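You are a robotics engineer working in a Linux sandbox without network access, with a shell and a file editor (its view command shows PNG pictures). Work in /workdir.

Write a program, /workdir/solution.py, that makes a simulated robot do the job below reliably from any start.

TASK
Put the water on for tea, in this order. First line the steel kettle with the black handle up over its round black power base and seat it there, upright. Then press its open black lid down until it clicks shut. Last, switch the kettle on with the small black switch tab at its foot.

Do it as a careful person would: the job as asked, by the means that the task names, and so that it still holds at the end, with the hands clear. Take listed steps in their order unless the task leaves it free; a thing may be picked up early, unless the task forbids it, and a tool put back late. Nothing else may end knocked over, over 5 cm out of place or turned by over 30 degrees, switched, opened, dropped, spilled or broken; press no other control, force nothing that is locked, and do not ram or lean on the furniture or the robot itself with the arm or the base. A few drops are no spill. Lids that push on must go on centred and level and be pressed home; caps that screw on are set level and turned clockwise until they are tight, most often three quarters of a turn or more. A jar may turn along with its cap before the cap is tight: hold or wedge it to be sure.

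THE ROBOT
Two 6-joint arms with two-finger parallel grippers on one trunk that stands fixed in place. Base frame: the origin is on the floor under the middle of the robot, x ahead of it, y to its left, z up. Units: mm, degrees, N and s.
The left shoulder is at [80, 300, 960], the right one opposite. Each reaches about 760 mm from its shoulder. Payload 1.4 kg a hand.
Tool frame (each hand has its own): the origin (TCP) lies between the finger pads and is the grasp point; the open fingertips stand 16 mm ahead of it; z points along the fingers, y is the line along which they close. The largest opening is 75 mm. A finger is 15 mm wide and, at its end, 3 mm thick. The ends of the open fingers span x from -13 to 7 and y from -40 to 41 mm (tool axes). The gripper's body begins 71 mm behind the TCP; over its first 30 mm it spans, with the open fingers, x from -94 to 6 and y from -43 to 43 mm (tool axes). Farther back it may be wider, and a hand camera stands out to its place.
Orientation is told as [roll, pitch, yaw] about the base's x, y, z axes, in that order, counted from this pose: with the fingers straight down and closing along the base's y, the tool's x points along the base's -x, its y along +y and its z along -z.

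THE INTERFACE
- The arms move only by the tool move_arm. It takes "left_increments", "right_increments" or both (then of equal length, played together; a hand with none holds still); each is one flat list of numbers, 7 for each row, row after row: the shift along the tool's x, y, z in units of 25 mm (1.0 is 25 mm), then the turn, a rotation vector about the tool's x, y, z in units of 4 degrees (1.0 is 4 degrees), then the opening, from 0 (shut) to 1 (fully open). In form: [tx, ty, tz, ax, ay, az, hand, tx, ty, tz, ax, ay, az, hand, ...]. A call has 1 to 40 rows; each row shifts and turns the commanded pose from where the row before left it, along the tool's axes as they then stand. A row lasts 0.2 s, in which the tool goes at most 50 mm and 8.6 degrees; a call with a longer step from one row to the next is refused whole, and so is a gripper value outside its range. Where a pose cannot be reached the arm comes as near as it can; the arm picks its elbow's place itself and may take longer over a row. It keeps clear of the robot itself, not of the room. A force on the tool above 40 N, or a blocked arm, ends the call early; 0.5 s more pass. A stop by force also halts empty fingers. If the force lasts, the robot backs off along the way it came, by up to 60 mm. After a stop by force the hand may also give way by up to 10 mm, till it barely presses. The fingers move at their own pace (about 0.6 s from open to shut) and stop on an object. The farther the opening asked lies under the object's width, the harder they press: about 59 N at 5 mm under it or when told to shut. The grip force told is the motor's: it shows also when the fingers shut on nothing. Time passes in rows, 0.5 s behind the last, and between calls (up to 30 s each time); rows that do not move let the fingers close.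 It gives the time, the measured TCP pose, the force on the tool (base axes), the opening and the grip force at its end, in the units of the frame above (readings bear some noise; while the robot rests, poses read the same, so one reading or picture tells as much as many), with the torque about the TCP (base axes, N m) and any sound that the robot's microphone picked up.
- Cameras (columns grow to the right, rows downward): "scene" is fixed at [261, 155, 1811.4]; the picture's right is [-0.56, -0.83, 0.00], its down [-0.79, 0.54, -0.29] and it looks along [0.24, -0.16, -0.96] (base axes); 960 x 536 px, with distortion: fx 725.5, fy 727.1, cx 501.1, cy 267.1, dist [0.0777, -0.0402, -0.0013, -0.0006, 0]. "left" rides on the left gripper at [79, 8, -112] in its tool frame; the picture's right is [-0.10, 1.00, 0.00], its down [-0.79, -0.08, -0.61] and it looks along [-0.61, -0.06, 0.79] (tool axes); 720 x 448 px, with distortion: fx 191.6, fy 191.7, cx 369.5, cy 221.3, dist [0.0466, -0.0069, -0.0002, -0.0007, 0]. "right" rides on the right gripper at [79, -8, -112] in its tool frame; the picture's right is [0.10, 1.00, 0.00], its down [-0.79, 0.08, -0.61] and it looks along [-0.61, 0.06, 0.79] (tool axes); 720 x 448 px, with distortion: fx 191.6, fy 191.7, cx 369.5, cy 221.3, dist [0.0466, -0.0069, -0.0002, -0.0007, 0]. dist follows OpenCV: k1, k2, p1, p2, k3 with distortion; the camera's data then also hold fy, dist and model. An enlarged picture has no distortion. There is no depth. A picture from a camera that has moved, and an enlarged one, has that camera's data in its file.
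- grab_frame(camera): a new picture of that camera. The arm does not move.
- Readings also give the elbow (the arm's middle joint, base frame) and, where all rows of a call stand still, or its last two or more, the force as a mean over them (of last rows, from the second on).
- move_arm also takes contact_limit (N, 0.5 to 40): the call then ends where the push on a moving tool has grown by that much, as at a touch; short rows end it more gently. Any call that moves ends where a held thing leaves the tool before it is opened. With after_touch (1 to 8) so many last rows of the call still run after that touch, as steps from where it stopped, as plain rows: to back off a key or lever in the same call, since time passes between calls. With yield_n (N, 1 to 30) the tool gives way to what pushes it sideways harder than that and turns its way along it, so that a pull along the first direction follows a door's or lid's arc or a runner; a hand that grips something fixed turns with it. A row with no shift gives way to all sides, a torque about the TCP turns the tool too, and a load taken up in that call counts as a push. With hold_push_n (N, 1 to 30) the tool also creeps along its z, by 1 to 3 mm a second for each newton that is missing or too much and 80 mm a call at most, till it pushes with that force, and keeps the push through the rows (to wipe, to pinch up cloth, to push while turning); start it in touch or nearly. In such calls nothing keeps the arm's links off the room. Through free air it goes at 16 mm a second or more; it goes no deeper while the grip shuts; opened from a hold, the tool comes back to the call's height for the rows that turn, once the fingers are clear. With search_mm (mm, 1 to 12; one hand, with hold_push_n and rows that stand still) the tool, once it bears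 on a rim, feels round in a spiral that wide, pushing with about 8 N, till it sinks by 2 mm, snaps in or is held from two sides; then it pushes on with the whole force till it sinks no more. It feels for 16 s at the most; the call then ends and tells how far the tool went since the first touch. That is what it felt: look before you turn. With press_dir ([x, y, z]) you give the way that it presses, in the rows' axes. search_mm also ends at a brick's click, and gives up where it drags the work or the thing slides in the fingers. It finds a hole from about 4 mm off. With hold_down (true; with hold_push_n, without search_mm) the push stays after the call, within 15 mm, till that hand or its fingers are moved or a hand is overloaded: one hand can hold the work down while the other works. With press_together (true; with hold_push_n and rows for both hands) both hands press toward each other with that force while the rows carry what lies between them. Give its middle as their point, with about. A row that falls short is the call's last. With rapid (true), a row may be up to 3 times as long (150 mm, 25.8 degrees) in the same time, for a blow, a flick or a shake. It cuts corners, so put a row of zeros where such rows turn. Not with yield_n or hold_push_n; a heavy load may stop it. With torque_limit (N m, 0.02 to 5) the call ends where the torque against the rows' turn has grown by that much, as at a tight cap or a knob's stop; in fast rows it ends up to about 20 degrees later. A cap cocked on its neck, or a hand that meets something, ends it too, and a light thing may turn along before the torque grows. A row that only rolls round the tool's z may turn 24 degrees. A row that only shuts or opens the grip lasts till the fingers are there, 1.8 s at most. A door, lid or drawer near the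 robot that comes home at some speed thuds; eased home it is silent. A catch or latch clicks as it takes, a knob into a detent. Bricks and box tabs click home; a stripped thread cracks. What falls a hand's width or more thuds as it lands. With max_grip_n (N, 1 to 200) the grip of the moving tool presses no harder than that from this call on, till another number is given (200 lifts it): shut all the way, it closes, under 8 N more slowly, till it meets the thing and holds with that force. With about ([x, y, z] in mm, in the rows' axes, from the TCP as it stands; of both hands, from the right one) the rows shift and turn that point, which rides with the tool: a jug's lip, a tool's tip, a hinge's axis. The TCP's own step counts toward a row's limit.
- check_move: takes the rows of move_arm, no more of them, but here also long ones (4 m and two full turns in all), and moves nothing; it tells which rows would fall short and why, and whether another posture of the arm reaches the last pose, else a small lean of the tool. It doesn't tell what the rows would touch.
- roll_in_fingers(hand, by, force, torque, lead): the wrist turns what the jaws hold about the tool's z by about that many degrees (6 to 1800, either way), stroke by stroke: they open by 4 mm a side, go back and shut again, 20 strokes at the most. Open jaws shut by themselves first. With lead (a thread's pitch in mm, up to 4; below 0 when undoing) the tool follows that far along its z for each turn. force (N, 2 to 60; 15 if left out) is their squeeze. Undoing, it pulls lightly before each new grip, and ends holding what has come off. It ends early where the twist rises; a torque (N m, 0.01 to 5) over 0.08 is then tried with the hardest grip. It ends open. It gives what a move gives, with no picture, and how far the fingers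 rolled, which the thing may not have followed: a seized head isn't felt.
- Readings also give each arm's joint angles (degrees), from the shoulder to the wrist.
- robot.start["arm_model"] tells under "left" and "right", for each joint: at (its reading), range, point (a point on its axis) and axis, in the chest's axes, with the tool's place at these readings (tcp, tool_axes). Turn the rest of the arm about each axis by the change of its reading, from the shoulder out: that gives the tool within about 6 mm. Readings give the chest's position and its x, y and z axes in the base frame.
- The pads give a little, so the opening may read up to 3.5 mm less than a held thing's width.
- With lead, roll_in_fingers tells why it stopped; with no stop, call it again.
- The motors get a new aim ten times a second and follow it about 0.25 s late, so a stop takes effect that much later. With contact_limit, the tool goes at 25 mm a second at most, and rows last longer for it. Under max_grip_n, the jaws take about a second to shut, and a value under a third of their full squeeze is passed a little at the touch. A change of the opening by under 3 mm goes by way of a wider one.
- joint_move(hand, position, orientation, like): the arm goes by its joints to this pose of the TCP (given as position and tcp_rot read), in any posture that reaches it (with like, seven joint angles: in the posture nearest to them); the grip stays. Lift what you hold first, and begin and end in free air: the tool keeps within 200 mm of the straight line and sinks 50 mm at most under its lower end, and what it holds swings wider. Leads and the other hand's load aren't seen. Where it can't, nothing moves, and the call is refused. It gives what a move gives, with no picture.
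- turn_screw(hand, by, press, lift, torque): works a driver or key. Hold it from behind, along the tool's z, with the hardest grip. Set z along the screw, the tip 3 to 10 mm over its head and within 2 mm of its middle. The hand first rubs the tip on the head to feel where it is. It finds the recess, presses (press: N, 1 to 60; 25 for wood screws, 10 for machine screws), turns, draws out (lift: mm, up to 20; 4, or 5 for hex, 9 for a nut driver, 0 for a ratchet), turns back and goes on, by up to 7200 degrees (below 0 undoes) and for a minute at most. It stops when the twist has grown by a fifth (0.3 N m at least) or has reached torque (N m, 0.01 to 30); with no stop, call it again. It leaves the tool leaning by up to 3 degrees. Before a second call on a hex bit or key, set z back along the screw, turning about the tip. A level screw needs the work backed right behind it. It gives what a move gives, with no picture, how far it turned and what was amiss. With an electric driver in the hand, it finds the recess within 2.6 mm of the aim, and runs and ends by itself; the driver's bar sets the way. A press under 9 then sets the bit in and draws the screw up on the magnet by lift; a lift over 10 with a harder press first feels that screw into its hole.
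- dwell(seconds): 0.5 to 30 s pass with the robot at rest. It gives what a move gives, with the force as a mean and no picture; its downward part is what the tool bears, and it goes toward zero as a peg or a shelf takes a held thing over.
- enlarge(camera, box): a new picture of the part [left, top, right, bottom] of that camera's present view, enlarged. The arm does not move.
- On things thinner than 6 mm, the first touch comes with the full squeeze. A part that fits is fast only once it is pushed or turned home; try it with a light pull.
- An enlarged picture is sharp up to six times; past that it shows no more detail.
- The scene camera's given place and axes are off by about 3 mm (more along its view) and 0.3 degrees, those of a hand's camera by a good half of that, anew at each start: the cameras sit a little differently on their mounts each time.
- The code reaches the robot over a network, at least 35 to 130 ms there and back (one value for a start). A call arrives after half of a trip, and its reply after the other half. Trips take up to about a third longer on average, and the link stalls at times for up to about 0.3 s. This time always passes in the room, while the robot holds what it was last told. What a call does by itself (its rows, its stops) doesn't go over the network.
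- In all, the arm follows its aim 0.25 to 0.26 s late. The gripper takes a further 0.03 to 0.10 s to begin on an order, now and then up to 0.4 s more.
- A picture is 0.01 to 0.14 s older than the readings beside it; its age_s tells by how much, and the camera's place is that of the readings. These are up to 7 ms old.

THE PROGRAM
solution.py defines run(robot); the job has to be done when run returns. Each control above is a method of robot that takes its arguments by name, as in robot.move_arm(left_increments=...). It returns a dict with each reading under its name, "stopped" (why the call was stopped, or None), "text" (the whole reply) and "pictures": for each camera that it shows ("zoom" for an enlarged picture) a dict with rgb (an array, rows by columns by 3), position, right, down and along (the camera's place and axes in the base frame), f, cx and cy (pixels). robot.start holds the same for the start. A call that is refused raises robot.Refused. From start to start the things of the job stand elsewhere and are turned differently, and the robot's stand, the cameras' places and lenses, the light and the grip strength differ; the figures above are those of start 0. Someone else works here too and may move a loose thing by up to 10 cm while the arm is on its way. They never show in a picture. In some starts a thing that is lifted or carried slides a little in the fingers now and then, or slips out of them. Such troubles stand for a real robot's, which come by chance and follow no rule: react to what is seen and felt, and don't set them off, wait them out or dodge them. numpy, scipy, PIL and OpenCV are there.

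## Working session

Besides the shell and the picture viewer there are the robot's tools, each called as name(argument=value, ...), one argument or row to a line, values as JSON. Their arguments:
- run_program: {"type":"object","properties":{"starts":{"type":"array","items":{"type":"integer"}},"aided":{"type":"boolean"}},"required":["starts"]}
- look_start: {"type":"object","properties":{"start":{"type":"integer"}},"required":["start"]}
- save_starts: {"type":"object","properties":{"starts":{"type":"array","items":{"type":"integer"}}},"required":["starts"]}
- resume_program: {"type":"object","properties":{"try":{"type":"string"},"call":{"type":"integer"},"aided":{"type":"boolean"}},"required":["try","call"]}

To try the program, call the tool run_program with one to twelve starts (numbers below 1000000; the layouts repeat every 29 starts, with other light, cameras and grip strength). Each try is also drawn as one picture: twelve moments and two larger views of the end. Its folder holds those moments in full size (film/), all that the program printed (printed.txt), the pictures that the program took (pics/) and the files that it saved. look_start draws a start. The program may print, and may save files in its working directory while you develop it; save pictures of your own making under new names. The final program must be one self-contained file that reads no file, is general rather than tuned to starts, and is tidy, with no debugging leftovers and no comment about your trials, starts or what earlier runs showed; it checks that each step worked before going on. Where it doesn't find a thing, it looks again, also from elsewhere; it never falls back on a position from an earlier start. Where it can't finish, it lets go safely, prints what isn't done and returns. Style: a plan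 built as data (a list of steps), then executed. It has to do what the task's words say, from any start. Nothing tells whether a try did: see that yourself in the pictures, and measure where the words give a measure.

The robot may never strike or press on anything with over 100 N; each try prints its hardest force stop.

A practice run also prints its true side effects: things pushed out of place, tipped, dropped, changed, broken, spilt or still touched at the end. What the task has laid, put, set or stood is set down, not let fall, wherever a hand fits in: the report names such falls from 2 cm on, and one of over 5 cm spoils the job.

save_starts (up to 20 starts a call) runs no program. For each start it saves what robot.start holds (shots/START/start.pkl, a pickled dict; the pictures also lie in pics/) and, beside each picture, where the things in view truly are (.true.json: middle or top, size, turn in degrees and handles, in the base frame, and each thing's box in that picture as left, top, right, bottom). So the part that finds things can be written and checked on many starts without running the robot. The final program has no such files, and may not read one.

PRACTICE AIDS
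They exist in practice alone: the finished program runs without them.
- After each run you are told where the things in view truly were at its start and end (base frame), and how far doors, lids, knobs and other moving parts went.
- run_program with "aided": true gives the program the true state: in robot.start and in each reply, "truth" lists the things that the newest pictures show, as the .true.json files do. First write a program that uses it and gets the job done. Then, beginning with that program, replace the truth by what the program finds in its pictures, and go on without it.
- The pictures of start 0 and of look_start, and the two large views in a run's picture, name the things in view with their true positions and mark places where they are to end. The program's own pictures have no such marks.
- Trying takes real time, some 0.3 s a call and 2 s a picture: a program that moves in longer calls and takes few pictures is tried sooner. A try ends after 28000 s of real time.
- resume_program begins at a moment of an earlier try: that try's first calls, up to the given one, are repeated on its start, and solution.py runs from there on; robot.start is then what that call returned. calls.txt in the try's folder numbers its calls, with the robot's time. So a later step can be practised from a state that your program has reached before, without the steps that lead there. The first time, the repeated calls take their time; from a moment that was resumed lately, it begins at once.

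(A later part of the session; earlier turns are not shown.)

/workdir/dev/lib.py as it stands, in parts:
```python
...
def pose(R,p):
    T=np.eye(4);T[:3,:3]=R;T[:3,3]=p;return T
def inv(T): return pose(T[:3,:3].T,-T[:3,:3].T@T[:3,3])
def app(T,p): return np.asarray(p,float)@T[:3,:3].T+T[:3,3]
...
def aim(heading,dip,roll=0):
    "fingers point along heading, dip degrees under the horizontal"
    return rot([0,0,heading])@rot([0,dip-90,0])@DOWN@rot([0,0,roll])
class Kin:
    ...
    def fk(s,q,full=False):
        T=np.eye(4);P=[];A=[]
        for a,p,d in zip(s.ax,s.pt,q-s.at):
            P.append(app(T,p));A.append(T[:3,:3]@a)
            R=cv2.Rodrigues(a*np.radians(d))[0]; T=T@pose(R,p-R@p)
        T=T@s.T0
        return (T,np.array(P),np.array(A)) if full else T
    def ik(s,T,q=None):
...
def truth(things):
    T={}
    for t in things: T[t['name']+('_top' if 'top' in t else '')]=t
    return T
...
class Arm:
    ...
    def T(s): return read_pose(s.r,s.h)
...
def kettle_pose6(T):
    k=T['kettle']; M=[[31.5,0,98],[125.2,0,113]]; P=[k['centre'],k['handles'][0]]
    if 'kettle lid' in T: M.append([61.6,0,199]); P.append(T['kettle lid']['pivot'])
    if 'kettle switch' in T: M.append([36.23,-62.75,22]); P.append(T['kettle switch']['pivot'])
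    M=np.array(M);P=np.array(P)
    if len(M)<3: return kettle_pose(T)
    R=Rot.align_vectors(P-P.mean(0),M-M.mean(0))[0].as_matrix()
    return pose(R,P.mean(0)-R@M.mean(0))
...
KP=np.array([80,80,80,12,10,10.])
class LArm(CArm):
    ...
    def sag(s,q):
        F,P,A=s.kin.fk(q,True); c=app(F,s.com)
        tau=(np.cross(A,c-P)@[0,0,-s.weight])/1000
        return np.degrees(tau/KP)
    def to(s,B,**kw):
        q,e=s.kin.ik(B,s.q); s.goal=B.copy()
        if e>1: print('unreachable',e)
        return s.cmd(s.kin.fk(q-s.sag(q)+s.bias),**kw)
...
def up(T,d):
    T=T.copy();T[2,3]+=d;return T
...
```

```bash
cd /workdir; cat dev/vision.py; cat dev/model.json; cat runs/009_start1/calls.txt
```

```text
import cv2
import numpy as np
from scipy.interpolate import splev, splprep
from lib import rot, rotvec, pose, inv, app as apply, Z

DARK, PALE = 0, 1

M = dict(
    band_z=16., band_r=77., foot_r=76., foot_z=1.,
    r1=78., r2=74., r3=68.5, r4=63., rim_z=195., rim_r=59., spout=22., spout_w=18., spout_z=0.,
    h0u=60., h0z=180., h1u=85., h1z=183., h2u=107., h2z=180., h3u=119., h3z=160., h4u=124., h4z=120., h5u=127., h5z=80., h6u=120., h6z=58., h7u=100., h7z=48., h8u=76., h8z=41.,
    hw=12.5, ht=11.,
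    s0=98., s1=125., sw=13., sz0=19., sz1=26.,
    lid_c=63., lid_r=59., lid_h0=-1., lid_h1=4., lid_cut=108.,
    g0=-113., g1=-92., gz0=37., gz1=138.)
import os, json
if os.path.exists('/workdir/dev/model.json'): M.update(json.load(open('/workdir/dev/model.json')))
BODY_Z = [22., 80., 135., 190.]
HINGE = np.array([61.6, 0., 199.])
SWITCH_TURN = -60.

def unit(v):
    v = np.asarray(v, float)
    return v / np.maximum(np.linalg.norm(v, axis=-1, keepdims=True), 1e-9)

def body_radius(z):
    return np.interp(z, BODY_Z, [M['r1'], M['r2'], M['r3'], M['r4']])

def ring(angles):
    a = np.radians(angles)
    return np.stack([np.cos(a), np.sin(a), 0 * a], -1)

def handle_line(n=36):
    pts = np.array([[M[f'h{i}u'], M[f'h{i}z']] for i in range(9)])
    tck, _ = splprep(pts.T, s=0)
    t = np.linspace(0, 1, n)
    (u, z), (du, dz) = splev(t, tck), splev(t, tck, der=1)
    return np.stack([u, 0 * u, z], -1), unit(np.stack([du, 0 * u, dz], -1))

def lid_frame(angle):
    "Origin at the hinge; x runs along the lid, z is its outer side."
    return pose(rot([0, angle, 0]) @ np.diag([-1., -1, 1]), HINGE)

class Outline:
    def __init__(self):
        self.rows = []
    def add(self, name, points, along, outward, inside, keep=None):
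        points = np.asarray(points, float)
        along, outward = np.broadcast_to(along, points.shape), np.broadcast_to(outward, points.shape)
        keep = np.ones(len(points), bool) if keep is None else keep
        self.rows.append((np.full(len(points), name), points, along, outward, np.full(len(points), inside), keep))
    def done(self):
        self.name, self.points, self.along, self.outward, self.inside, self.keep = (np.concatenate(c) for c in zip(*self.rows))
        return self

def kettle_outline(eye, lid=82., hide=True):
    o = Outline()
    # the body's sides
    z = np.linspace(26, 176, 16)
    r = body_radius(z); slope = (body_radius(z + 2) - body_radius(z - 2)) / 4
    c = (r + slope * (eye[2] - z)) / np.hypot(*eye[:2])
    for side in (1, -1):
        e = ring(np.degrees(np.arctan2(eye[1], eye[0]) + side * np.arccos(np.clip(c, -1, 1))))
        o.add('side', e * r[:, None] + np.outer(z, Z), Z + e * slope[:, None], e, PALE, (abs(c) < .85) & ((z < 150) | (e[:, 0] > -.8)))
    a = np.arange(2.5, 360, 5.); e = ring(a); t = ring(a + 90)
    p = e * M['band_r'] + M['band_z'] * Z
    view = unit(eye - p); facing = np.sum(view * (e + .09 * Z), 1)
    o.add('band', p, t, e * view[:, 2:] - Z * facing[:, None], PALE, facing > .04)
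    p = e * M['foot_r'] + M['foot_z'] * Z
    facing = np.sum(unit(eye - p) * e, 1)
    o.add('foot', p, t, e * view[:, 2:] - Z * facing[:, None], DARK, facing > .2)
    bulge = np.exp(-((a - 180) / M['spout_w']) ** 2)
    p = e * (M['rim_r'] + M['spout'] * bulge)[:, None] + np.outer(M['rim_z'] + M['spout_z'] * bulge, Z)
    t_rim = unit(np.roll(p, -1, 0) - np.roll(p, 1, 0))
    o.add('rim', p, t_rim, np.cross(t_rim, Z), DARK, np.full(len(a), unit(eye - M['rim_z'] * Z)[2] > .6))
    # gauge
    z = np.linspace(M['gz0'] + 5, M['gz1'] - 5, 8)
    for key, s in (('g0', -90), ('g1', 90)):
        g = ring(M[key]); p = g * body_radius(z)[:, None] + np.outer(z, Z)
        o.add('gauge', p, Z - .09 * g, ring(M[key] + s), DARK, unit(eye - p) @ (g + .09 * Z) > .25)
    for key, s in (('gz0', -1), ('gz1', 1)):
        ga = np.linspace(M['g0'] + 4, M['g1'] - 4, 3); g = ring(ga); p = g * body_radius(M[key]) + M[key] * Z
        o.add('gauge', p, ring(ga + 90), s * Z, DARK, np.sum(unit(eye - p) * (g + .09 * Z), 1) > .25)
    # handle
    c, t = handle_line()
    view = unit(eye - c); n = unit(np.cross(t, view)); y = np.array([0, 1., 0]); w = np.cross(t, y)
    ny, nw = n @ y * M['hw'], np.sum(n * w, 1) * M['ht']
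    reach = (np.outer(ny * M['hw'], y) + w * (nw * M['ht'])[:, None]) / np.hypot(ny, nw)[:, None]
    for side in (1, -1):
        p = c + side * reach
        o.add('handle', p, t, side * n, DARK, (np.hypot(p[:, 0], p[:, 1]) > body_radius(p[:, 2]) + 4) & (abs(np.sum(t * view, 1)) < .96))
    # switch tab
    u, v = ring(SWITCH_TURN), ring(SWITCH_TURN + 90); mid = u * (M['s0'] + M['s1']) / 2; half = (M['s1'] - M['s0']) / 2
    for out, run, d, w in ((u, v, half, M['sw']), (v, u, M['sw'], half), (-v, u, M['sw'], half)):
        p = mid + out * d + np.outer(np.linspace(-.65, .65, 4) * w, run)
        o.add('switch', p + Z * (M['sz0'] if (eye - p[0]) @ out > 0 else M['sz1']), run, out, DARK)
    # lid
    L = lid_frame(lid)
    if lid > 20:
        a = np.arange(0, 360, 10.); e = ring(a); p = e * M['lid_r'] + [M['lid_c'], 0, 0]
        eye_l = apply(inv(L), eye); view = unit(eye_l - p)
        upper = (np.sum(view * e, 1) > 0) != (eye_l[2] > 0)
        p[:, 2] = np.where(upper, M['lid_h1'], M['lid_h0'])
        o.add('lid', apply(L, p), ring(a + 90) @ L[:3, :3].T, e @ L[:3, :3].T, DARK, (p[:, 0] < M['lid_cut'] - 3) & (p[:, 0] > 6) & (abs(view[:, 2]) > .4))
        p = np.array([[M['lid_cut'], y, M['lid_h1']] for y in np.linspace(-24, 24, 6)])
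        o.add('lid', apply(L, p), L[:3, 1], L[:3, 0], DARK, unit(eye_l - p)[:, 2] > .4)
    o.done()
    if hide:
        d = unit(eye - o.points)
        s = o.points[:, None] + d[:, None] * np.arange(8, 260, 7.)[:, None]
        o.keep &= ~((np.hypot(s[..., 0], s[..., 1]) < body_radius(s[..., 2]) - 1.5) & (s[..., 2] > 0) & (s[..., 2] < 193)).any(1)
        balls = np.vstack([handle_line(60)[0], np.outer([84, 98, 112], u) + 22 * Z])
        rel = balls[None] - o.points[:, None]; depth = np.einsum('nmk,nk->nm', rel, d)
        miss = np.sum(rel ** 2, -1) - depth ** 2
        own = np.isin(o.name, ['handle', 'switch'])[:, None]
        hit = (depth > np.where(own, 6, -5)) & (miss < np.where(own, 10, 16) ** 2)
        hit[o.name == 'switch', -3:] = False
        o.keep &= ~hit.any(1)
        sl = apply(inv(L), s)
        o.keep &= (o.name == 'lid') | ~((np.hypot(sl[..., 0] - M['lid_c'], sl[..., 1]) < M['lid_r'] + 4) & (sl[..., 2] > -9) & (sl[..., 2] < 16)).any(1)
    return o

class View:
    def __init__(self, pic):
        axes = np.array([pic['right'], pic['down'], pic['along']], float).T
        u, _, v = np.linalg.svd(axes)
        self.pose = pose(u @ v, pic['position'])
        self.f = np.array([pic['f'], pic.get('fy', pic['f'])]); self.c = np.array([pic['cx'], pic['cy']])
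        self.dist = np.asarray(pic.get('dist', np.zeros(5)), float)
        self.rgb = np.asarray(pic['rgb'])
        img = self.rgb.astype(np.float32)
        self.layers = [cv2.GaussianBlur(l, (0, 0), .8) for l in (img.max(2), 255 - img.min(2))]
        self.free = np.ones(img.shape[:2], np.uint8)
    def pixels(self, points):
        p = (points - self.pose[:3, 3]) @ self.pose[:3, :3]
        z = np.maximum(p[..., 2], 1.); x, y = p[..., 0] / z, p[..., 1] / z
        k1, k2, p1, p2, k3 = self.dist
        r = np.minimum(x * x + y * y, 6.); g = 1 + r * (k1 + r * (k2 + r * k3))
        return np.stack([x * g + 2 * p1 * x * y + p2 * (r + 2 * x * x), y * g + p1 * (r + 2 * y * y) + 2 * p2 * x * y], -1) * self.f + self.c
    def sample(self, layer, px):
        flat = px.reshape(-1, px.shape[-2], 2).astype(np.float32)
        return np.concatenate([cv2.remap(layer, flat[i:i + 30000], None, cv2.INTER_LINEAR, borderMode=cv2.BORDER_REPLICATE) for i in range(0, len(flat), 30000)]).reshape(px.shape[:-1])
    def sees(self, px):
        h, w = self.free.shape; x, y = np.rint(px[..., 0]).astype(int), np.rint(px[..., 1]).astype(int)
        return (x > 2) & (x < w - 3) & (y > 2) & (y < h - 3) & (self.free[np.clip(y, 0, h - 1), np.clip(x, 0, w - 1)] > 0)
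    def hide(self, points, margin=0):
        hull = cv2.convexHull(np.clip(self.pixels(points), -3000, 3000).astype(np.int32))
        cv2.fillConvexPoly(self.free, hull, 0)
        if margin: cv2.polylines(self.free, [hull], True, 0, 2 * int(margin))

def hand_hulls(gap):
    "Convex parts of a hand in its tool frame."
    parts = []
    for s in (1, -1):
        g = gap / 2
        parts.append([[x, s * (g + y), z] for x, y, z in ((4, 0, 17), (-9, 0, 17), (4, 3, 17), (-9, 3, 17), (8, 0, -52), (8, 25, -44), (-60, 0, -45), (-60, 25, -44))])
        parts.append([[x, y, z] for x in (8, -94) for y in (s * (g + 24), -s * 10) for z in (-46, -66)])
    parts.append([[x, y, z] for x in (8, -94) for y in (-44, 44) for z in (-58, -90)])
    parts.append([[x, y, z] for x in (-10, -80) for y in (-34, 34) for z in (-80, -130)])
    return [np.array(p, float) for p in parts]

def normals(view, T, o):
    p = apply(T, o.points); px = view.pixels(p)
    t = unit(view.pixels(p + o.along @ T[:3, :3].T) - px)
    n = np.stack([t[:, 1], -t[:, 0]], -1)
    n *= np.where(np.sum(n * (view.pixels(p + o.outward @ T[:3, :3].T) - px), 1) < 0, -1, 1)[:, None]
    return p, px, n

def find_edges(view, T, o, reach):
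    "Offsets (px) along the outline's normals to the best edge of the right sense, and its contrast."
    p, px, n = normals(view, T, o)
    s = np.arange(-reach - 2, reach + 2.1, .5)
    line = px[:, None] + n[:, None] * s[:, None]
    dark = (o.inside == DARK)[:, None]
    prof = np.where(dark, view.sample(view.layers[0], line), view.sample(view.layers[1], line))
    step = prof[:, 6:] - prof[:, :-6]; s = s[3:-3]
    level = (prof[:, 6:] + prof[:, :-6]) / 2
    contrast = step / (np.where(dark, level, 255 - level) + 25)
    peak = (step[:, 1:-1] >= step[:, 2:]) & (step[:, 1:-1] > step[:, :-2])
    merit = np.where(peak, np.minimum(contrast[:, 1:-1], .6) * np.exp(-.5 * (s[1:-1] / (.8 * reach)) ** 2), 0)
    k = merit.argmax(1) + 1; i = np.arange(len(k))
    a, b, c = step[i, k - 1], step[i, k], step[i, k + 1]
    offset = s[k] + .25 * np.clip((a - c) / np.minimum(a - 2 * b + c, -1e-6), -1, 1)
    seen = o.keep & view.sees(px)
    strength = np.where(seen & (merit.max(1) > 0) & view.sees(px + n * offset[:, None]), contrast[i, k], 0)
    return p, px, n, offset, strength, seen

def nudge(T, x, centre):
    R = rot(x[3:]); c = apply(T, centre)
    return pose(R, c - R @ c + x[:3]) @ T

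def fit(view, outline, T, prior, sigma, reaches, centre=(0, 0, 100.)):
    sigma = np.asarray(sigma, float)
    for reach in reaches:
        o = outline(apply(inv(T), view.pose[:3, 3]))
        p, px, n, offset, strength, seen = find_edges(view, T, o, reach)
        c = apply(T, centre)
        moves = [np.broadcast_to(e, p.shape) for e in np.eye(3)] + [np.cross(np.radians(e), p - c) for e in np.eye(3)]
        J = np.stack([np.sum((view.pixels(p + .1 * m) - px) * n, 1) / .1 for m in moves], 1)
        away = np.r_[c - apply(prior, centre), rotvec(T[:3, :3] @ prior[:3, :3].T)]
        base = np.clip((strength - .08) / .3, 0, 1); x = np.zeros(6)
        for scale in (reach, reach / 2, max(reach / 4, .8), max(reach / 4, .8)):
            w = base / (1 + ((offset - J @ x) / scale) ** 2) ** 2 / max(reach / 3, 1.) ** 2
            H = J.T @ (J * w[:, None]) + np.diag(sigma ** -2)
            x = np.linalg.solve(H, J.T @ (w * offset) - away / sigma ** 2)
        T = nudge(T, x, centre)
    good = (strength > .12) & (abs(offset - J @ x) < 1.5)
    return T, dict(share=good.sum() / max(seen.sum(), 1), count=int(good.sum()), spread=np.sqrt(np.diag(np.linalg.inv(H))),
                   parts={k: (int((good & (o.name == k)).sum()), int((seen & (o.name == k)).sum())) for k in np.unique(o.name[seen])})

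def contrast_scores(view, o, poses, width):
    "For each pose, how well the picture is dark and pale where the outline says so."
    T0 = poses[len(poses) // 2]
    k = o.keep
    p = o.points[k]; eye = apply(inv(T0), view.pose[:3, 3]); d = unit(eye - p)
    n = unit(np.cross(o.along[k], d)); n *= np.sign(np.sum(n * o.outward[k], 1))[:, None]
    dark = o.inside[k] == DARK
    pts = np.vstack([p - width * n, p + width * n])
    out = []
    for i in range(0, len(poses), 2000):
        P = poses[i:i + 2000]
        px = view.pixels(np.einsum('hij,nj->hni', P[:, :3, :3], pts, optimize=True) + P[:, None, :3, 3])
        v = np.where(np.r_[dark, dark], view.sample(view.layers[0], px), 255 - view.sample(view.layers[1], px))
        ok = view.sees(px); a, b = v[:, :len(p)], v[:, len(p):]
        c = np.clip(np.where(dark, b - a, a - b) / (a + b + 30), -.2, .35)
        out.append(np.mean(c * (ok[:, :len(p)] & ok[:, len(p):]), 1))
    return np.concatenate(out)

def draw(view, T, o, scale=1, reach=3):
    im = cv2.resize((255 * (view.rgb[:, :, ::-1] / 255.) ** .7).astype(np.uint8), None, fx=scale, fy=scale, interpolation=cv2.INTER_CUBIC)
    m = cv2.resize(view.free, None, fx=scale, fy=scale, interpolation=cv2.INTER_NEAREST) == 0
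    im[m] = im[m] * .7 + np.array([60, 0, 0])
    p, px, n, offset, strength, seen = find_edges(view, T, o, reach)
    for q, s, off in zip(px[seen], strength[seen], offset[seen]):
        cv2.circle(im, tuple(np.rint(((q + .5) * scale - .5) * 8).astype(int)), 14, (0, 255, 0) if s > .12 and abs(off) < 1.5 else (0, 0, 255), -1, cv2.LINE_AA, 3)
    return im

def grid(T,step,n,axes=(0,1,2)):
    r=np.arange(-n,n+1)*step
    G=np.stack(np.meshgrid(*[r if a in axes else [0] for a in range(3)],indexing='ij'),-1).reshape(-1,3)
    P=np.repeat(T[None],len(G),0); P[:,:3,3]+=G; return P
def hand_fit(robot,a,K,n=7,lid=82.):
    v=View(robot.grab_frame(camera=a.h)['pictures'][a.h])
    for h in hand_hulls(a.r[a.h+'_finger_gap']): v.hide(apply(a.T,h),3)
    ol=lambda e:kettle_outline(e,lid)
    P=grid(K,5,n); s=contrast_scores(v,ol(apply(inv(K),v.pose[:3,3])),P,4)
    return fit(v,ol,P[s.argmax()],K,[20,20,20,4,4,4],[10,8,6,4,3,3])
{"band_z": 16.32, "band_r": 78.11, "foot_r": 77.55, "foot_z": 0.82, "r1": 78.3, "r2": 73.4, "r3": 67.41, "r4": 61.72, "rim_z": 195.71, "rim_r": 55.6, "spout": 19.76, "spout_w": 17.26, "spout_z": 1.11, "h0u": 60.0, "h0z": 178.64, "h1u": 85.02, "h1z": 180.67, "h2u": 107.19, "h2z": 177.75, "h3u": 119.49, "h3z": 160.04, "h4u": 123.6, "h4z": 120.13, "h5u": 126.08, "h5z": 80.07, "h6u": 120.34, "h6z": 54.56, "h7u": 100.04, "h7z": 42.68, "h8u": 76.01, "h8z": 36.23, "hw": 11.25, "ht": 10.95, "s0": 98.0, "s1": 125.76, "sw": 12.39, "sz0": 20.75, "sz1": 25.75, "lid_c": 62.41, "lid_r": 58.19, "lid_h0": -1.56, "lid_h1": 2.06, "lid_cut": 104.87, "g0": -112.05, "g1": -91.95, "gz0": 34.25, "gz1": 130.22}1 0.1 s grab_frame
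2 4.8 s move_arm
3 7.2 s move_arm
4 7.3 s grab_frame
5 10.1 s move_arm
6 11.1 s move_arm
7 11.2 s grab_frame
8 12.8 s move_arm
9 13.8 s move_arm
10 13.9 s grab_frame
11 15.2 s move_arm
12 16.2 s move_arm
13 16.2 s grab_frame
14 17.4 s move_arm
15 18.4 s move_arm
16 18.5 s grab_frame
17 19.4 s move_arm
18 20.4 s move_arm
19 20.5 s enlarge
20 22.5 s move_arm
21 22.6 s grab_frame
22 24.3 s move_arm
23 24.4 s grab_frame
24 26.1 s move_arm
25 26.2 s grab_frame
26 28.0 s move_arm
27 28.1 s grab_frame
28 29.9 s move_arm
29 29.9 s grab_frame
30 31.7 s move_arm
31 31.7 s grab_frame
32 32.9 s move_arm
33 33.9 s move_arm
34 33.9 s grab_frame
35 36.7 s move_arm
36 36.8 s grab_frame
37 37.1 s enlarge
38 38.7 s move_arm
39 40.3 s move_arm
40 40.4 s grab_frame
41 42.7 s move_arm
42 44.3 s move_arm
43 44.4 s grab_frame
```

resume_program(
  try="009_start1",
  call=22,
  aided=true,
)

```text
start 1: the program ran to its end; ended at 90 s after 44 calls; force stops 0; side effects: kettle is still touched; picture: runs/010_start1/film.png
truly, at the start (base frame, mm): kettle middle [494.0, -86.0, 858.0], turned -135.0 degrees; kettle base top [718.0, 118.0, 777.0], turned 172.0 degrees; kettle lid middle [479.0, -102.0, 1016.0], turned to 81.8 degrees (shut 0.0, open 82.0); kettle switch middle [409.0, -35.0, 782.0], turned to 0.0 degrees (shut 0.0, open 14.0); gym card middle [612.0, -216.0, 761.0], turned -130.0 degrees; library card middle [665.0, -269.0, 761.0], turned -135.0 degrees; kettle base middle [718.0, 118.0, 771.0], turned -98.0 degrees; old drive middle [799.0, -389.0, 765.0], turned -50.0 degrees
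truly, at the end (base frame, mm): kettle middle [488.0, -83.0, 858.0], turned -129.0 degrees; kettle base top [718.0, 118.0, 777.0], turned 172.0 degrees; kettle lid middle [473.0, -101.0, 1017.0], turned to 81.9 degrees (shut 0.0, open 82.0); kettle switch middle [399.0, -40.0, 782.0], turned to 0.0 degrees (shut 0.0, open 14.0); gym card middle [612.0, -216.0, 761.0], turned -130.0 degrees; library card middle [665.0, -269.0, 761.0], turned -135.0 degrees; card shredder middle [834.0, -156.0, 860.0], turned -45.0 degrees; kettle base middle [718.0, 118.0, 771.0], turned -98.0 degrees; old drive middle [799.0, -389.0, 765.0], turned -50.0 degrees
truly, parts that move: kettle lid turns from 0 (shut) to 82 (open) degrees: 81.8 at the start, 81.8 to 81.9 on the way, 81.9 at the end; kettle switch turns from 0 (shut) to 14 (open) degrees: 0 at the start, 0 to 0 on the way, 0 at the end
tiny w4 lag0 38 moved [-0.1  0.  -0.1] foot z 759.9 
tiny w6 lag0 57 moved [ 0.2  0.1 -0.1] foot z 760.0 
tiny w8 lag0 76 moved [0.6 0.2 0.2] foot z 760.0 
tiny w10 lag0 95 moved [ 0.  -0.1 -0.1] foot z 760.0 
STOP stopped in row 15 (left hand): the arm was blocked; the commanded pose is now the measured one
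tiny w11.5 lag0 109 moved [-0.5 -0.3 -2.3] foot z 760.1 stopped in row 15 (left hand): the arm was blocked; the comm
down n2 lag0 118 moved [-1.  -0.5  2.6] foot z 805.7 
STOP stopped in row 3 (left hand): the arm was blocked; the commanded pose is now the measured one
down n3 lag0 160 moved [-1.2  1.4 -1.1] foot z 761.4 
down n4 lag0 161 moved [-1.4  1.  -0.9] foot z 761.7 
slow 10 -2 lag0 161 moved [ 0.1  0.  -0.2] foot z 762.5 
slow 10 -10 lag0 160 moved [-0.2  0.2 -0.3] foot z 763.0 
slow 20 -30 lag0 161 moved [-3.3  4.4 -1.6] foot z 760.7
```

```bash
cd /workdir; ls runs/010_start1 runs/010_start1/film; tail -n 30 runs/010_start1/calls.txt; cat runs/009_start1/printed.txt | tail -n 40
```

```text
runs/010_start1:
calls.txt
film
film.png
printed.txt
solution.py

runs/010_start1/film:
00_0s.png
01_7s.png
02_18s.png
03_24s.png
04_31s.png
05_44s.png
06_50s.png
07_63s.png
08_68s.png
09_74s.png
10_85s.png
11_90s.png
37 46.7 s move_arm
38 50.3 s move_arm
39 51.3 s move_arm
40 52.2 s move_arm
41 53.2 s move_arm
42 57.3 s move_arm
43 58.5 s move_arm
44 59.5 s move_arm
45 60.4 s move_arm
46 61.4 s move_arm
47 63.1 s move_arm
48 64.0 s move_arm
49 65.0 s move_arm
50 66.2 s move_arm
51 67.4 s move_arm
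52 68.3 s move_arm
53 69.3 s move_arm
54 70.7 s move_arm
55 71.8 s move_arm
56 72.8 s move_arm
57 73.8 s move_arm
58 76.4 s move_arm
59 77.5 s move_arm
60 78.5 s move_arm
61 79.5 s move_arm
62 82.0 s move_arm
63 83.2 s move_arm
64 84.2 s move_arm
65 85.2 s move_arm
66 89.8 s move_arm
seen tcp [134.8 -74.9 204.2] [ 6.8 -5.2 -1. ] 0.94 foot [528.5 -41.8 746.5] rpy [  -6.1    5.  -134.3]
seen tcp [114.7 -34.3 175.7] [-0.4  0.6  0.3] 0.84 foot [529.1 -43.4 748.1] rpy [  -6.3    4.6 -134.4]
seen tcp [113.6 -32.9 173.4] [-1.   0.5 -0.1] 0.85 foot [529.5 -43.5 748.5] rpy [  -6.2    4.6 -134.4]
seen tcp [ 99.8 -11.8 177.4] [-0.1  0.4  0.3] 0.83 foot [528.3 -44.  748.9] rpy [  -6.4    4.3 -134.5]
seen tcp [ 90.9  -0.1 179.6] [ 0.1  0.2 -0.2] 0.82 foot [528.  -44.  749.3] rpy [  -6.4    4.2 -134.5]
grip 53.1 25.7
shut err [ 0.9 -0.5  0.   0.8 -0.2  0. ] foot [516.  -63.6 759.8] rpy [  -0.    -0.1 -134.9] | seen [ 89.5   1.4 180.2] [-0.6  0.6  0.1] 0.82 F [-1.2  1.6  0.9] M [0.33, -0.38, -0.17] gap 25.7 
load4 err [ 1.6  0.1  1.1  1.  -0.4  0.1] foot [516.  -63.6 759.8] rpy [  -0.    -0.1 -134.9] | seen [ 89.5   1.5 180. ] [-0.7  1.2  0. ] 0.81 F [ 2.1 -2.5 -5. ] M [-0.03, -0.13, -0.01] gap 25.3 
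load7 err [ 1.5  0.2  2.   0.9 -0.5  0.2] foot [516.  -63.6 759.8] rpy [  -0.    -0.1 -134.9] | seen [ 89.7   1.2 180.2] [-0.7  1.4  0.1] 0.84 F [ 1.9 -3.3 -7.3] M [-0.28, -0.06, 0.04] gap 25.3 
load9 err [ 1.3  0.1  2.3  0.9 -0.5  0.3] foot [516.  -63.6 759.8] rpy [  -0.    -0.1 -134.9] | seen [ 89.7   1.3 180. ] [-0.8  1.5  0.1] 0.86 F [ 0.9 -1.1 -8.8] M [-0.34, 0.17, -0.03] gap 25.3 
load11 err [ 1.6  0.3  2.7  1.  -0.6  0.3] foot [516.  -63.6 759.8] rpy [  -0.    -0.1 -134.9] | seen [ 89.5   1.5 180.4] [-0.9  1.5  0. ] 0.86 F [  0.6  -1.8 -10.7] M [-0.55, 0.4, -0.01] gap 25.3 
up   err [  1.3   1.  -12.9   2.3   0.5   0.4] foot [512.6 -59.5 769.3] rpy [  -1.6    0.2 -134.5] | seen [ 89.7   1.1 180.5] [-0.9  1.7  0.1] 0.76 F [  4.1  -4.8 -14.5] M [-0.67, 0.49, 0.04] gap 25.3 
trim err [ 0.   0.9 -3.8  0.7  0.5  0.2] foot [512.4 -63.8 776.3] rpy [  -0.8   -0.9 -135.1] | seen [ 89.6   1.2 181. ] [-1.   1.4 -0. ] 0.79 F [  2.1  -4.1 -13.6] M [-0.49, 0.58, 0.12] gap 25.3 
hold err [-0.2  0.8 -3.9  0.7  0.5  0.2] foot [511.9 -63.4 776.5] rpy [  -0.7   -0.7 -134.8] | seen [ 89.8   1.4 180.6] [-0.9  1.5  0. ] 0.77 F [  2.7  -4.1 -13.2] M [-0.52, 0.56, 0.13] gap 25.3 
 t 36.7 dp [   1.4   -1.4 -124. ] dq [-0.1  5.5  2.6 13.9 -0.2  1.2] F [  3.2  -4.6 -13.8] M [-0.52, 0.56, 0.13] gap 25.3 
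up   err [-0.4  1.5 -2.3 -0.   0.1  0.2] foot [512.8 -65.1 802.5] rpy [   0.    -1.1 -134.9] | seen [ 89.9   1.5 180.8] [-0.9  1.5 -0. ] 0.79 F [  2.8  -2.3 -14. ] M [-0.64, 0.46, 0.04] gap 25.3 
 t 40.3 dp [   2.8   -3.  -123.6] dq [-0.1  5.5  3.1 12.5 -0.3  1.1] F [  2.2  -3.  -14.2] M [-0.64, 0.46, 0.04] gap 25.3 
STOP stopped in row 5 (left hand): the arm was blocked; the commanded pose is now the measured one
dn   err [ -7.1   1.5 -21.6   4.9   4.2  -0.7] foot [499.3 -57.4 762.3] rpy [  -1.7    0.2 -131.9] | seen [ 88.8   2.5 180.2] [-4.7  0.8 -4.2] 0.79 F [-1.4 -1.  -1.8] M [-0.25, 0.31, 0.12] gap 24.9 
 t 44.3 dp [  -5.5   -0.7 -141.7] dq [ 0.2  4.2  3.3 20.4 -0.9  1.9] F [-1.2 -0.8 -1.2] M [-0.25, 0.31, 0.12] gap 24.9 
```

View /workdir/runs/010_start1/film.png

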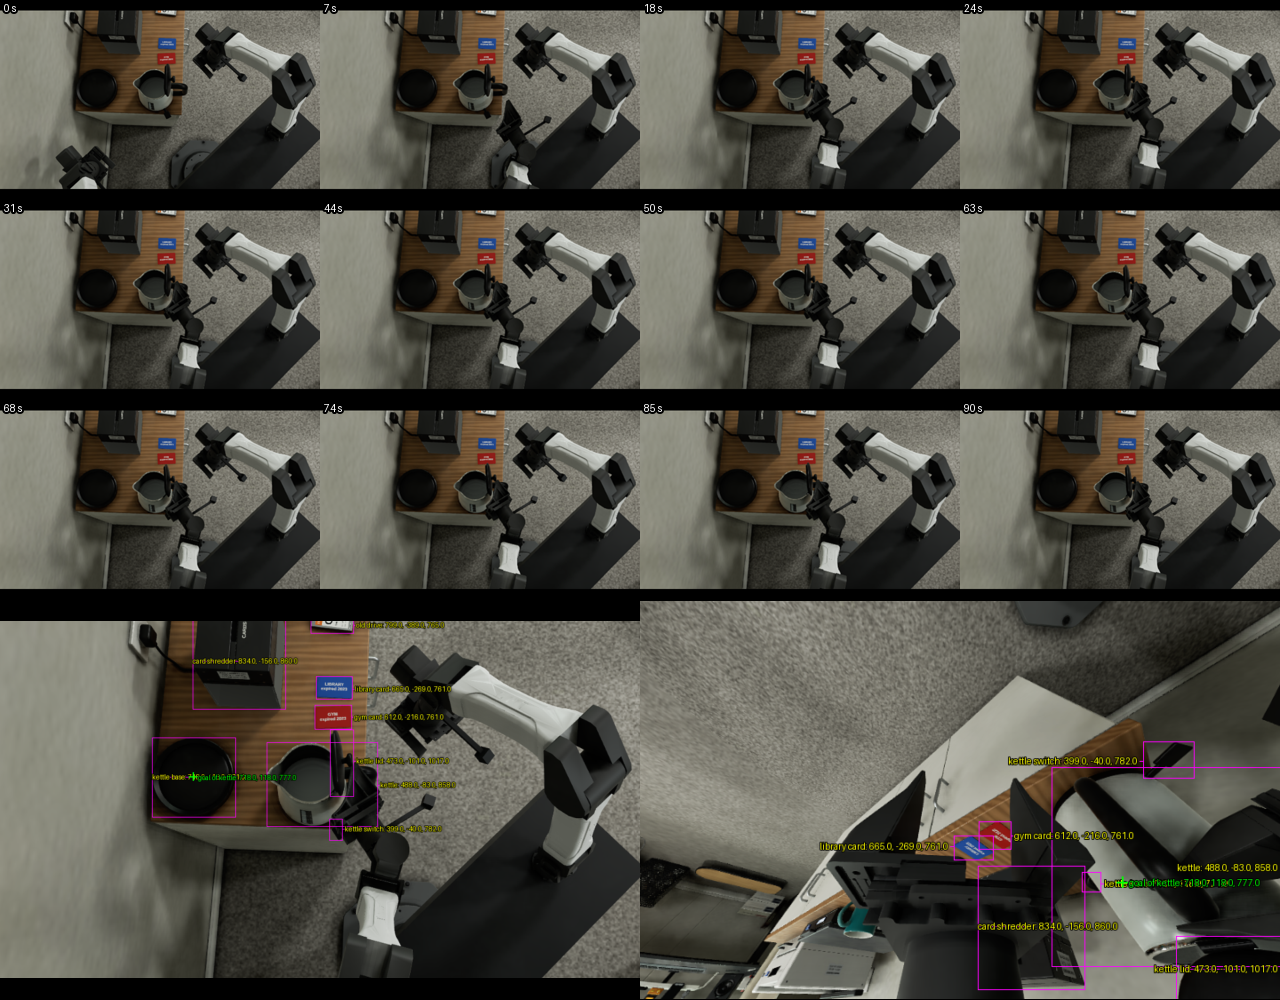

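```bash
cd /workdir; cat > solution.py <<'E'
import sys; sys.path.insert(0,'/workdir/dev')
from lib import *
from vision import *
import lib
lib.KP[3]=10
def run(robot):
    h='left'
    st=pickle.load(open('/workdir/shots/1/start.pkl','rb')); robot.start['arm_model']=st['arm_model']
    log=pickle.load(open('/workdir/runs/009_start1/log.pkl','rb'))
    a=LArm(robot,h); a.kin=Kin(st,h); a.C=log[-9][0].copy(); a.open=0
    g=pose(aim(125,0,-90),[91,0,180]); a.com=app(inv(g),[5,0,80]); G=a.T.copy()
    def kk(): return kettle_pose6(truth(a.r['truth']))
    def test(tag,w,d,n,still=0,**kw):
        a.weight=w
        a.to(G,n=4)
        if a.r['stopped']: print('  (preload blocked)'); a.C=a.T.copy(); return
        robot.dwell(seconds=1.5); a.r=robot.dwell(seconds=.5)
        B=a.C.copy(); B[:3,3]+=d; p0=a.T[:3,3].copy(); lag=np.linalg.norm(a.C[:3,3]-p0)
        qc,_=a.kin.ik(a.C,a.q); qm,_=a.kin.ik(a.T,a.q); t0=a.r['time_s']
        rows=a.rows(a.C,B,n=n)+[np.zeros(7)]*still
        a.r=r=robot.move_arm(left_increments=[float(x) for x in np.ravel(rows)],**kw); a.C=B
        print(tag,'lag0',round(lag),'dq',qc-qm,'moved',a.T[:3,3]-p0,'dt',round(r['time_s']-t0,1),'foot z',kk()[2,3].round(1),(r['stopped'] or '')[:50])
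        if r['stopped']: a.C=a.T.copy()
    test('n5',11.5,[0,0,-3],5)
    test('n5+still2',11.5,[0,0,-3],5,2)
    test('n1',11.5,[0,0,-3],1)
    test('n2',11.5,[0,0,-3],2)
    test('n3',11.5,[0,0,-3],3)
    test('n1+still4',11.5,[0,0,-3],1,4)
    test('n5 up',11.5,[0,0,1],5)
    test('n5 contact',11.5,[0,0,-3],5,contact_limit=40)
    test('n5 rapid',11.5,[0,0,-3],5,rapid=True)
    test('n5 far',11.5,[0,0,-45],5)
    test('n5 w11',11,[0,0,-3],5)
    test('n5 w10.5',10.5,[0,0,-3],5)
    test('n5 w10',10,[0,0,-3],5)
E
```

```text
(no output)
```

resume_program(
  try="009_start1",
  call=22,
  aided=true,
)

```text
start 1: the program ran to its end; ended at 98 s after 49 calls; force stops 0; side effects: kettle is still touched; picture: runs/011_start1/film.png
truly, at the start (base frame, mm): kettle middle [494.0, -86.0, 858.0], turned -135.0 degrees; kettle base top [718.0, 118.0, 777.0], turned 172.0 degrees; kettle lid middle [479.0, -102.0, 1016.0], turned to 81.8 degrees (shut 0.0, open 82.0); kettle switch middle [409.0, -35.0, 782.0], turned to 0.0 degrees (shut 0.0, open 14.0); gym card middle [612.0, -216.0, 761.0], turned -130.0 degrees; library card middle [665.0, -269.0, 761.0], turned -135.0 degrees; kettle base middle [718.0, 118.0, 771.0], turned -98.0 degrees; old drive middle [799.0, -389.0, 765.0], turned -50.0 degrees
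truly, at the end (base frame, mm): kettle middle [493.0, -81.0, 861.0], turned -134.0 degrees; kettle base top [718.0, 118.0, 777.0], turned 172.0 degrees; kettle lid middle [483.0, -105.0, 1019.0], turned to 81.9 degrees (shut 0.0, open 82.0); kettle switch middle [404.0, -28.0, 791.0], turned to 0.0 degrees (shut 0.0, open 14.0); gym card middle [612.0, -216.0, 761.0], turned -130.0 degrees; library card middle [665.0, -269.0, 761.0], turned -135.0 degrees; card shredder middle [834.0, -156.0, 860.0], turned -45.0 degrees; card shredder power button middle [822.0, -252.0, 930.0], slid to -0.0 (shut 0.0, open 2.0); kettle base middle [718.0, 118.0, 771.0], turned -98.0 degrees; old drive middle [799.0, -389.0, 765.0], turned -50.0 degrees
truly, parts that move: kettle lid turns from 0 (shut) to 82 (open) degrees: 81.8 at the start, 81.7 to 81.9 on the way, 81.9 at the end; kettle switch turns from 0 (shut) to 14 (open) degrees: 0 at the start, 0 to 0 on the way, 0 at the end; card shredder power button slides from 0 (shut) to 2 (open) mm: -0 at the start, -0 to -0 on the way, -0 at the end
n5 lag0 108 dq [  0.1  -4.3  -2.8 -12.5   0.5  -1.9] moved [-0.7 -0.6 -2.5] dt 2.1 foot z 760.0 stopped in row 5 (left hand): the arm was blocked;
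STOP stopped in row 4 (left hand): the arm was blocked; the commanded pose is now the measured one
  (preload blocked)
n1 lag0 109 dq [ -0.   -4.1  -3.2 -12.2   0.2  -1. ] moved [ 0.3  0.2 -0.3] dt 0.7 foot z 761.6 
n2 lag0 108 dq [ -0.1  -4.2  -3.2 -12.    0.1  -0.7] moved [ 0.1  0.  -0.1] dt 1.0 foot z 761.9 
n3 lag0 108 dq [ -0.1  -4.2  -3.1 -12.1   0.1  -0.7] moved [ 0.   0.  -0.2] dt 1.1 foot z 762.1 
n1+still4 lag0 108 dq [ -0.1  -4.2  -3.1 -12.1   0.1  -0.7] moved [ 0.2  0.2 -0.1] dt 1.5 foot z 762.1 
n5 up lag0 108 dq [ -0.1  -4.2  -3.1 -12.1   0.1  -0.7] moved [0.1 0.1 0. ] dt 1.6 foot z 761.7 
n5 contact lag0 108 dq [ -0.1  -4.2  -3.1 -12.1   0.1  -0.7] moved [ 0.  -0.1 -0.2] dt 1.6 foot z 761.6 
n5 rapid lag0 108 dq [ -0.1  -4.3  -3.  -12.1  -0.   -0.7] moved [ 0.2  0.2 -0.2] dt 1.6 foot z 761.7 
n5 far lag0 108 dq [ -0.1  -4.3  -3.  -12.1  -0.   -0.7] moved [ 1.2  0.2 -0.9] dt 1.6 foot z 761.5 
n5 w11 lag0 101 dq [-0.  -5.1 -2.4 -9.2 -0.2 -0.8] moved [ 0.   0.1 -0.1] dt 1.6 foot z 763.9 
n5 w10.5 lag0 97 dq [-0.1 -4.8 -2.3 -8.8 -0.2 -0.7] moved [-0.1 -0.1 -0.1] dt 1.6 foot z 763.9 
n5 w10 lag0 92 dq [-0.1 -4.6 -2.3 -8.2 -0.2 -0.6] moved [0.2 0.3 0. ] dt 1.6 foot z 763.8
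```

```bash
cd /workdir; cat > solution.py <<'E'
import sys; sys.path.insert(0,'/workdir/dev')
from lib import *
from vision import *
import lib
lib.KP[3]=10
def run(robot):
    h='left'
    st=pickle.load(open('/workdir/shots/1/start.pkl','rb')); robot.start['arm_model']=st['arm_model']
    log=pickle.load(open('/workdir/runs/009_start1/log.pkl','rb'))
    a=LArm(robot,h); a.kin=Kin(st,h); a.C=log[-9][0].copy(); a.open=0
    g=pose(aim(125,0,-90),[91,0,180]); a.com=app(inv(g),[5,0,80]); G=a.T.copy()
    def kk(): return kettle_pose6(truth(a.r['truth']))
    state=dict(up=False)
    def test(tag,d,n,still=0,**kw):
        if not state['up']:
            a.weight=12.5; a.to(up(G,20),n=5)
            if a.r['stopped']: print('  (lift blocked)'); a.C=a.T.copy(); return
            state['up']=True
        a.r=robot.dwell(seconds=2)
        T0=a.T.copy()
        B=a.C.copy(); B[:3,3]+=d; p0=a.T[:3,3].copy(); lag=np.linalg.norm(a.C[:3,3]-p0); z0=kk()[2,3]
        qc,_=a.kin.ik(a.C,a.q); qm,_=a.kin.ik(a.T,a.q); t0=a.r['time_s']
        rows=a.rows(a.C,B,n=n)+[np.zeros(7)]*still
        a.r=r=robot.move_arm(left_increments=[float(x) for x in np.ravel(rows)],**kw); a.C=B
        print(tag,'lag0',round(lag),'dq',qc-qm,'moved',a.T[:3,3]-p0,'dt',round(r['time_s']-t0,1),'foot z',z0.round(1),kk()[2,3].round(1),(r['stopped'] or '')[:50])
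        if r['stopped']: a.C=T0; state['up']=False; print(r['text'])
    test('n1',[0,0,-3],1)
    test('n1+still4',[0,0,-3],1,4)
    test('n5+still2',[0,0,-3],5,2)
    test('n2',[0,0,-3],2)
    test('n3',[0,0,-3],3)
    test('n5 contact',[0,0,-3],5,contact_limit=40)
    test('n5 rapid',[0,0,-3],5,rapid=True)
    test('n5',[0,0,-3],5)
    test('n5 up',[0,0,3],5)
    test('n5 side',[0,3,0],5)
    test('n5 down',[0,0,-15],5)
    test('n5 down+still',[0,0,-15],5,2)
    print(robot.check_move(left_increments=[0,0,0,0,0,0,0])['text'])
E
```

```text
(no output)
```

resume_program(
  try="009_start1",
  call=22,
  aided=true,
)

```text
start 1: the program ran to its end; ended at 77 s after 27 calls; force stops 0; side effects: kettle is still touched; picture: runs/012_start1/film.png
truly, at the start (base frame, mm): kettle middle [494.0, -86.0, 858.0], turned -135.0 degrees; kettle base top [718.0, 118.0, 777.0], turned 172.0 degrees; kettle lid middle [479.0, -102.0, 1016.0], turned to 81.8 degrees (shut 0.0, open 82.0); kettle switch middle [409.0, -35.0, 782.0], turned to 0.0 degrees (shut 0.0, open 14.0); gym card middle [612.0, -216.0, 761.0], turned -130.0 degrees; library card middle [665.0, -269.0, 761.0], turned -135.0 degrees; kettle base middle [718.0, 118.0, 771.0], turned -98.0 degrees; old drive middle [799.0, -389.0, 765.0], turned -50.0 degrees
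truly, at the end (base frame, mm): kettle middle [485.0, -74.0, 860.0], turned -129.0 degrees; kettle base top [718.0, 118.0, 777.0], turned 172.0 degrees; kettle lid middle [469.0, -100.0, 1017.0], turned to 81.8 degrees (shut 0.0, open 82.0); kettle switch middle [397.0, -27.0, 785.0], turned to 0.0 degrees (shut 0.0, open 14.0); gym card middle [612.0, -216.0, 761.0], turned -130.0 degrees; library card middle [665.0, -269.0, 761.0], turned -135.0 degrees; card shredder middle [834.0, -156.0, 860.0], turned -45.0 degrees; card shredder power button middle [822.0, -252.0, 930.0], slid to -0.0 (shut 0.0, open 2.0); kettle base middle [718.0, 118.0, 771.0], turned -98.0 degrees; old drive middle [799.0, -389.0, 765.0], turned -50.0 degrees
truly, parts that move: kettle lid turns from 0 (shut) to 82 (open) degrees: 81.8 at the start, 81.8 to 82 on the way, 81.8 at the end; kettle switch turns from 0 (shut) to 14 (open) degrees: 0 at the start, 0 to 0 on the way, 0 at the end; card shredder power button slides from 0 (shut) to 2 (open) mm: -0 at the start, -0 to -0 on the way, -0 at the end
d lag0 123 dq [ -0.   -5.1  -3.5 -13.    0.   -1.3] moved [ -2.9   1.5 -18.2] dt 2.1 foot z 778.9 761.7 stopped in row 5 (left hand): the arm was blocked;
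time_s: 58.6
left_position: [467.9, -127.9, 921.7]
left_tcp_rot: [-84.8, -11.1, 80.7]
left_force: [-1.5, -0.1, -0.4]
left_ft_torque: [-0.27, 0.46, 0.09]
left_finger_gap: 25.4
left_gripper_force: 52.6
left_joint angles: [55.2, 44.5, 0.0, 109.4, -56.5, 136.6, 84.3]
left_elbow: [178.6, 129.3, 1148.9]
right_position: [396.6, -301.1, 884.4]
right_tcp_rot: [0.3, 0.1, -0.1]
right_force: [-0.5, -0.3, 0.3]
right_ft_torque: [0.01, 0.01, -0.01]
right_finger_gap: 74.8
right_gripper_force: 0.0
right_joint angles: [-0.3, 26.8, 0.0, 93.4, 60.0, 89.7, -0.2]
right_elbow: [195.9, -299.9, 1194.2]
left joints allow a turn about the tool's z of: [200.0, -30.0]
chest position: [-0.1, 0.2, 960.0]
chest axes: [[1.0, 0.0, 0.0], [0.0, 1.0, 0.0], [0.0, 0.0, 1.0]]
stops so far: 5
stopped in row 5 (left hand): the arm was blocked; the commanded pose is now the measured one
STOP stopped in row 5 (left hand): the arm was blocked; the commanded pose is now the measured one
  (lift blocked)
n5 up lag0 115 dq [ -0.2  -5.   -3.5 -10.8   0.3  -0.5] moved [ 0.1 -0.2  3.4] dt 1.6 foot z 790.5 793.1 
n5 side lag0 114 dq [ -0.2  -5.1  -3.5 -10.3   0.2  -0.4] moved [0.8 1.  3.3] dt 1.6 foot z 793.6 797.5 
n5 down lag0 111 dq [ -0.3  -5.2  -2.9 -10.3   0.1  -0.2] moved [ -2.7   3.9 -33.8] dt 2.1 foot z 797.5 765.8 stopped in row 5 (left hand): the arm was blocked;
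time_s: 75.2
left_position: [467.7, -126.8, 921.1]
left_tcp_rot: [-85.1, -11.5, 80.7]
left_force: [0.4, -0.6, -3.5]
left_ft_torque: [-0.31, 0.4, 0.07]
left_finger_gap: 24.5
left_gripper_force: 52.6
left_joint angles: [55.2, 44.6, 0.0, 109.7, -57.3, 136.7, 83.6]
left_elbow: [178.9, 134.9, 1149.0]
right_position: [396.6, -301.1, 884.4]
right_tcp_rot: [0.3, 0.1, -0.1]
right_force: [0.0, -0.3, -0.4]
right_ft_torque: [0.02, -0.02, 0.03]
right_finger_gap: 74.8
right_gripper_force: 0.1
right_joint angles: [-0.3, 26.8, 0.0, 93.4, 60.0, 89.7, -0.2]
right_elbow: [195.9, -299.9, 1194.2]
left joints allow a turn about the tool's z of: [200.0, -30.0]
chest position: [-0.0, 0.2, 960.0]
chest axes: [[1.0, 0.0, -0.0001], [0.0, 1.0, 0.0], [0.0001, 0.0, 1.0]]
stops so far: 7
stopped in row 5 (left hand): the arm was blocked; the commanded pose is now the measured one
STOP stopped in row 5 (left hand): the arm was blocked; the commanded pose is now the measured one
  (lift blocked)
every row is in reach
```

```bash
cd /workdir; grep -v '^left\|^right\|^chest\|^time' runs/012_start1/printed.txt; tail -n 28 runs/012_start1/calls.txt
```

```text
n1 lag0 126 dq [ -0.   -5.5  -3.5 -12.5   0.1  -1.2] moved [ 0.1  0.  -0.1] dt 0.7 foot z 774.5 774.5 
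n1+still4 lag0 122 dq [  0.   -5.1  -3.3 -13.1   0.1  -1.2] moved [0. 0. 0.] dt 1.6 foot z 774.9 774.9 
n5+still2 lag0 119 dq [  0.   -4.6  -3.2 -13.7   0.1  -1.2] moved [ -3.8  -0.5 -15.9] dt 2.5 foot z 775.3 761.4 stopped in row 7 (left hand): the arm was blocked;
stops so far: 1
stopped in row 7 (left hand): the arm was blocked; the commanded pose is now the measured one
n2 lag0 129 dq [ -0.1  -5.4  -3.6 -13.8   0.4  -1.6] moved [ -1.7   1.  -11.7] dt 1.5 foot z 771.9 761.2 stopped in row 2 (left hand): the arm was blocked;
stops so far: 2
stopped in row 2 (left hand): the arm was blocked; the commanded pose is now the measured one
STOP stopped in row 5 (left hand): the arm was blocked; the commanded pose is now the measured one
  (lift blocked)
n5 contact lag0 116 dq [ -0.2  -4.8  -3.8 -11.4   0.4  -0.7] moved [ -2.1   4.2 -25. ] dt 2.1 foot z 785.6 763.0 stopped in row 5 (left hand): the arm was blocked;
stops so far: 4
stopped in row 5 (left hand): the arm was blocked; the commanded pose is now the measured one
n5 rapid lag0 123 dq [ -0.   -5.1  -3.5 -13.    0.   -1.3] moved [ -2.9   1.5 -18.2] dt 2.1 foot z 778.9 761.7 stopped in row 5 (left hand): the arm was blocked;
stops so far: 5
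stopped in row 5 (left hand): the arm was blocked; the commanded pose is now the measured one
STOP stopped in row 5 (left hand): the arm was blocked; the commanded pose is now the measured one
  (lift blocked)
n5 up lag0 115 dq [ -0.2  -5.   -3.5 -10.8   0.3  -0.5] moved [ 0.1 -0.2  3.4] dt 1.6 foot z 790.5 793.1 
n5 side lag0 114 dq [ -0.2  -5.1  -3.5 -10.3   0.2  -0.4] moved [0.8 1.  3.3] dt 1.6 foot z 793.6 797.5 
n5 down lag0 111 dq [ -0.3  -5.2  -2.9 -10.3   0.1  -0.2] moved [ -2.7   3.9 -33.8] dt 2.1 foot z 797.5 765.8 stopped in row 5 (left hand): the arm was blocked;
stops so far: 7
stopped in row 5 (left hand): the arm was blocked; the commanded pose is now the measured one
STOP stopped in row 5 (left hand): the arm was blocked; the commanded pose is now the measured one
  (lift blocked)
every row is in reach
22 24.3 s move_arm
23 25.9 s move_arm
24 28.5 s dwell
25 29.2 s move_arm
26 31.8 s dwell
27 33.4 s move_arm
28 36.0 s dwell
29 38.5 s move_arm
30 40.0 s move_arm
31 42.6 s dwell
32 44.1 s move_arm
33 46.1 s move_arm
34 47.7 s move_arm
35 50.3 s dwell
36 52.4 s move_arm
37 54.0 s move_arm
38 56.5 s dwell
39 58.6 s move_arm
40 60.7 s move_arm
41 62.2 s move_arm
42 64.8 s dwell
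43 66.4 s move_arm
44 68.9 s dwell
45 70.5 s move_arm
46 73.1 s dwell
47 75.2 s move_arm
48 77.2 s move_arm
49 77.3 s check_move
```

```bash
cd /workdir; cat > solution.py <<'E'
import sys; sys.path.insert(0,'/workdir/dev')
from lib import *
from vision import *
import lib
lib.KP[3]=10
def run(robot):
    h='left'
    st=pickle.load(open('/workdir/shots/1/start.pkl','rb')); robot.start['arm_model']=st['arm_model']
    log=pickle.load(open('/workdir/runs/009_start1/log.pkl','rb'))
    a=LArm(robot,h); a.kin=Kin(st,h); a.C=log[-9][0].copy(); a.open=0
    g=pose(aim(125,0,-90),[91,0,180]); a.com=app(inv(g),[5,0,80]); G=a.T.copy(); r0=dict(a.r)
    def kk(): return kettle_pose6(truth(a.r['truth']))
    def sync():
        a.r=robot.joint_move(hand=h,position=[float(x) for x in r0['left_position']],orientation=[float(x) for x in r0['left_tcp_rot']]); a.C=G.copy()
        print('sync',a.T[:3,3]-G[:3,3],a.r['stopped'])
    def mv(tag,B,n,still=0,**kw):
        q0=a.kin.ik(a.T,a.q)[0]; t0=a.r['time_s']
        rows=a.rows(a.C,B,n=n)+[np.zeros(7)]*still
        a.r=r=robot.move_arm(left_increments=[float(x) for x in np.ravel(rows)],**kw); a.C=B
        qc,_=a.kin.ik(a.C,a.q); qm,_=a.kin.ik(a.T,a.q)
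        if r['stopped']: print(tag,'BLOCKED dq',qc-q0)
        else: print(tag,'dq',qc-qm,'moved',qm-q0,'z',kk()[2,3].round(1))
        return r['stopped']
    def lift():
        a.weight=12.5; q,e=a.kin.ik(up(G,25),a.q); return mv('lift',a.kin.fk(q-a.sag(q)),4)
    for n,still in ((1,0),(1,3),(2,0),(5,0)):
        if not lift():
            for i in range(7):
                a.r=robot.dwell(seconds=1)
                if mv(f'n{n}+{still}',up(a.C,-3),n,still): break
        sync()
E
```

```text
(no output)
```

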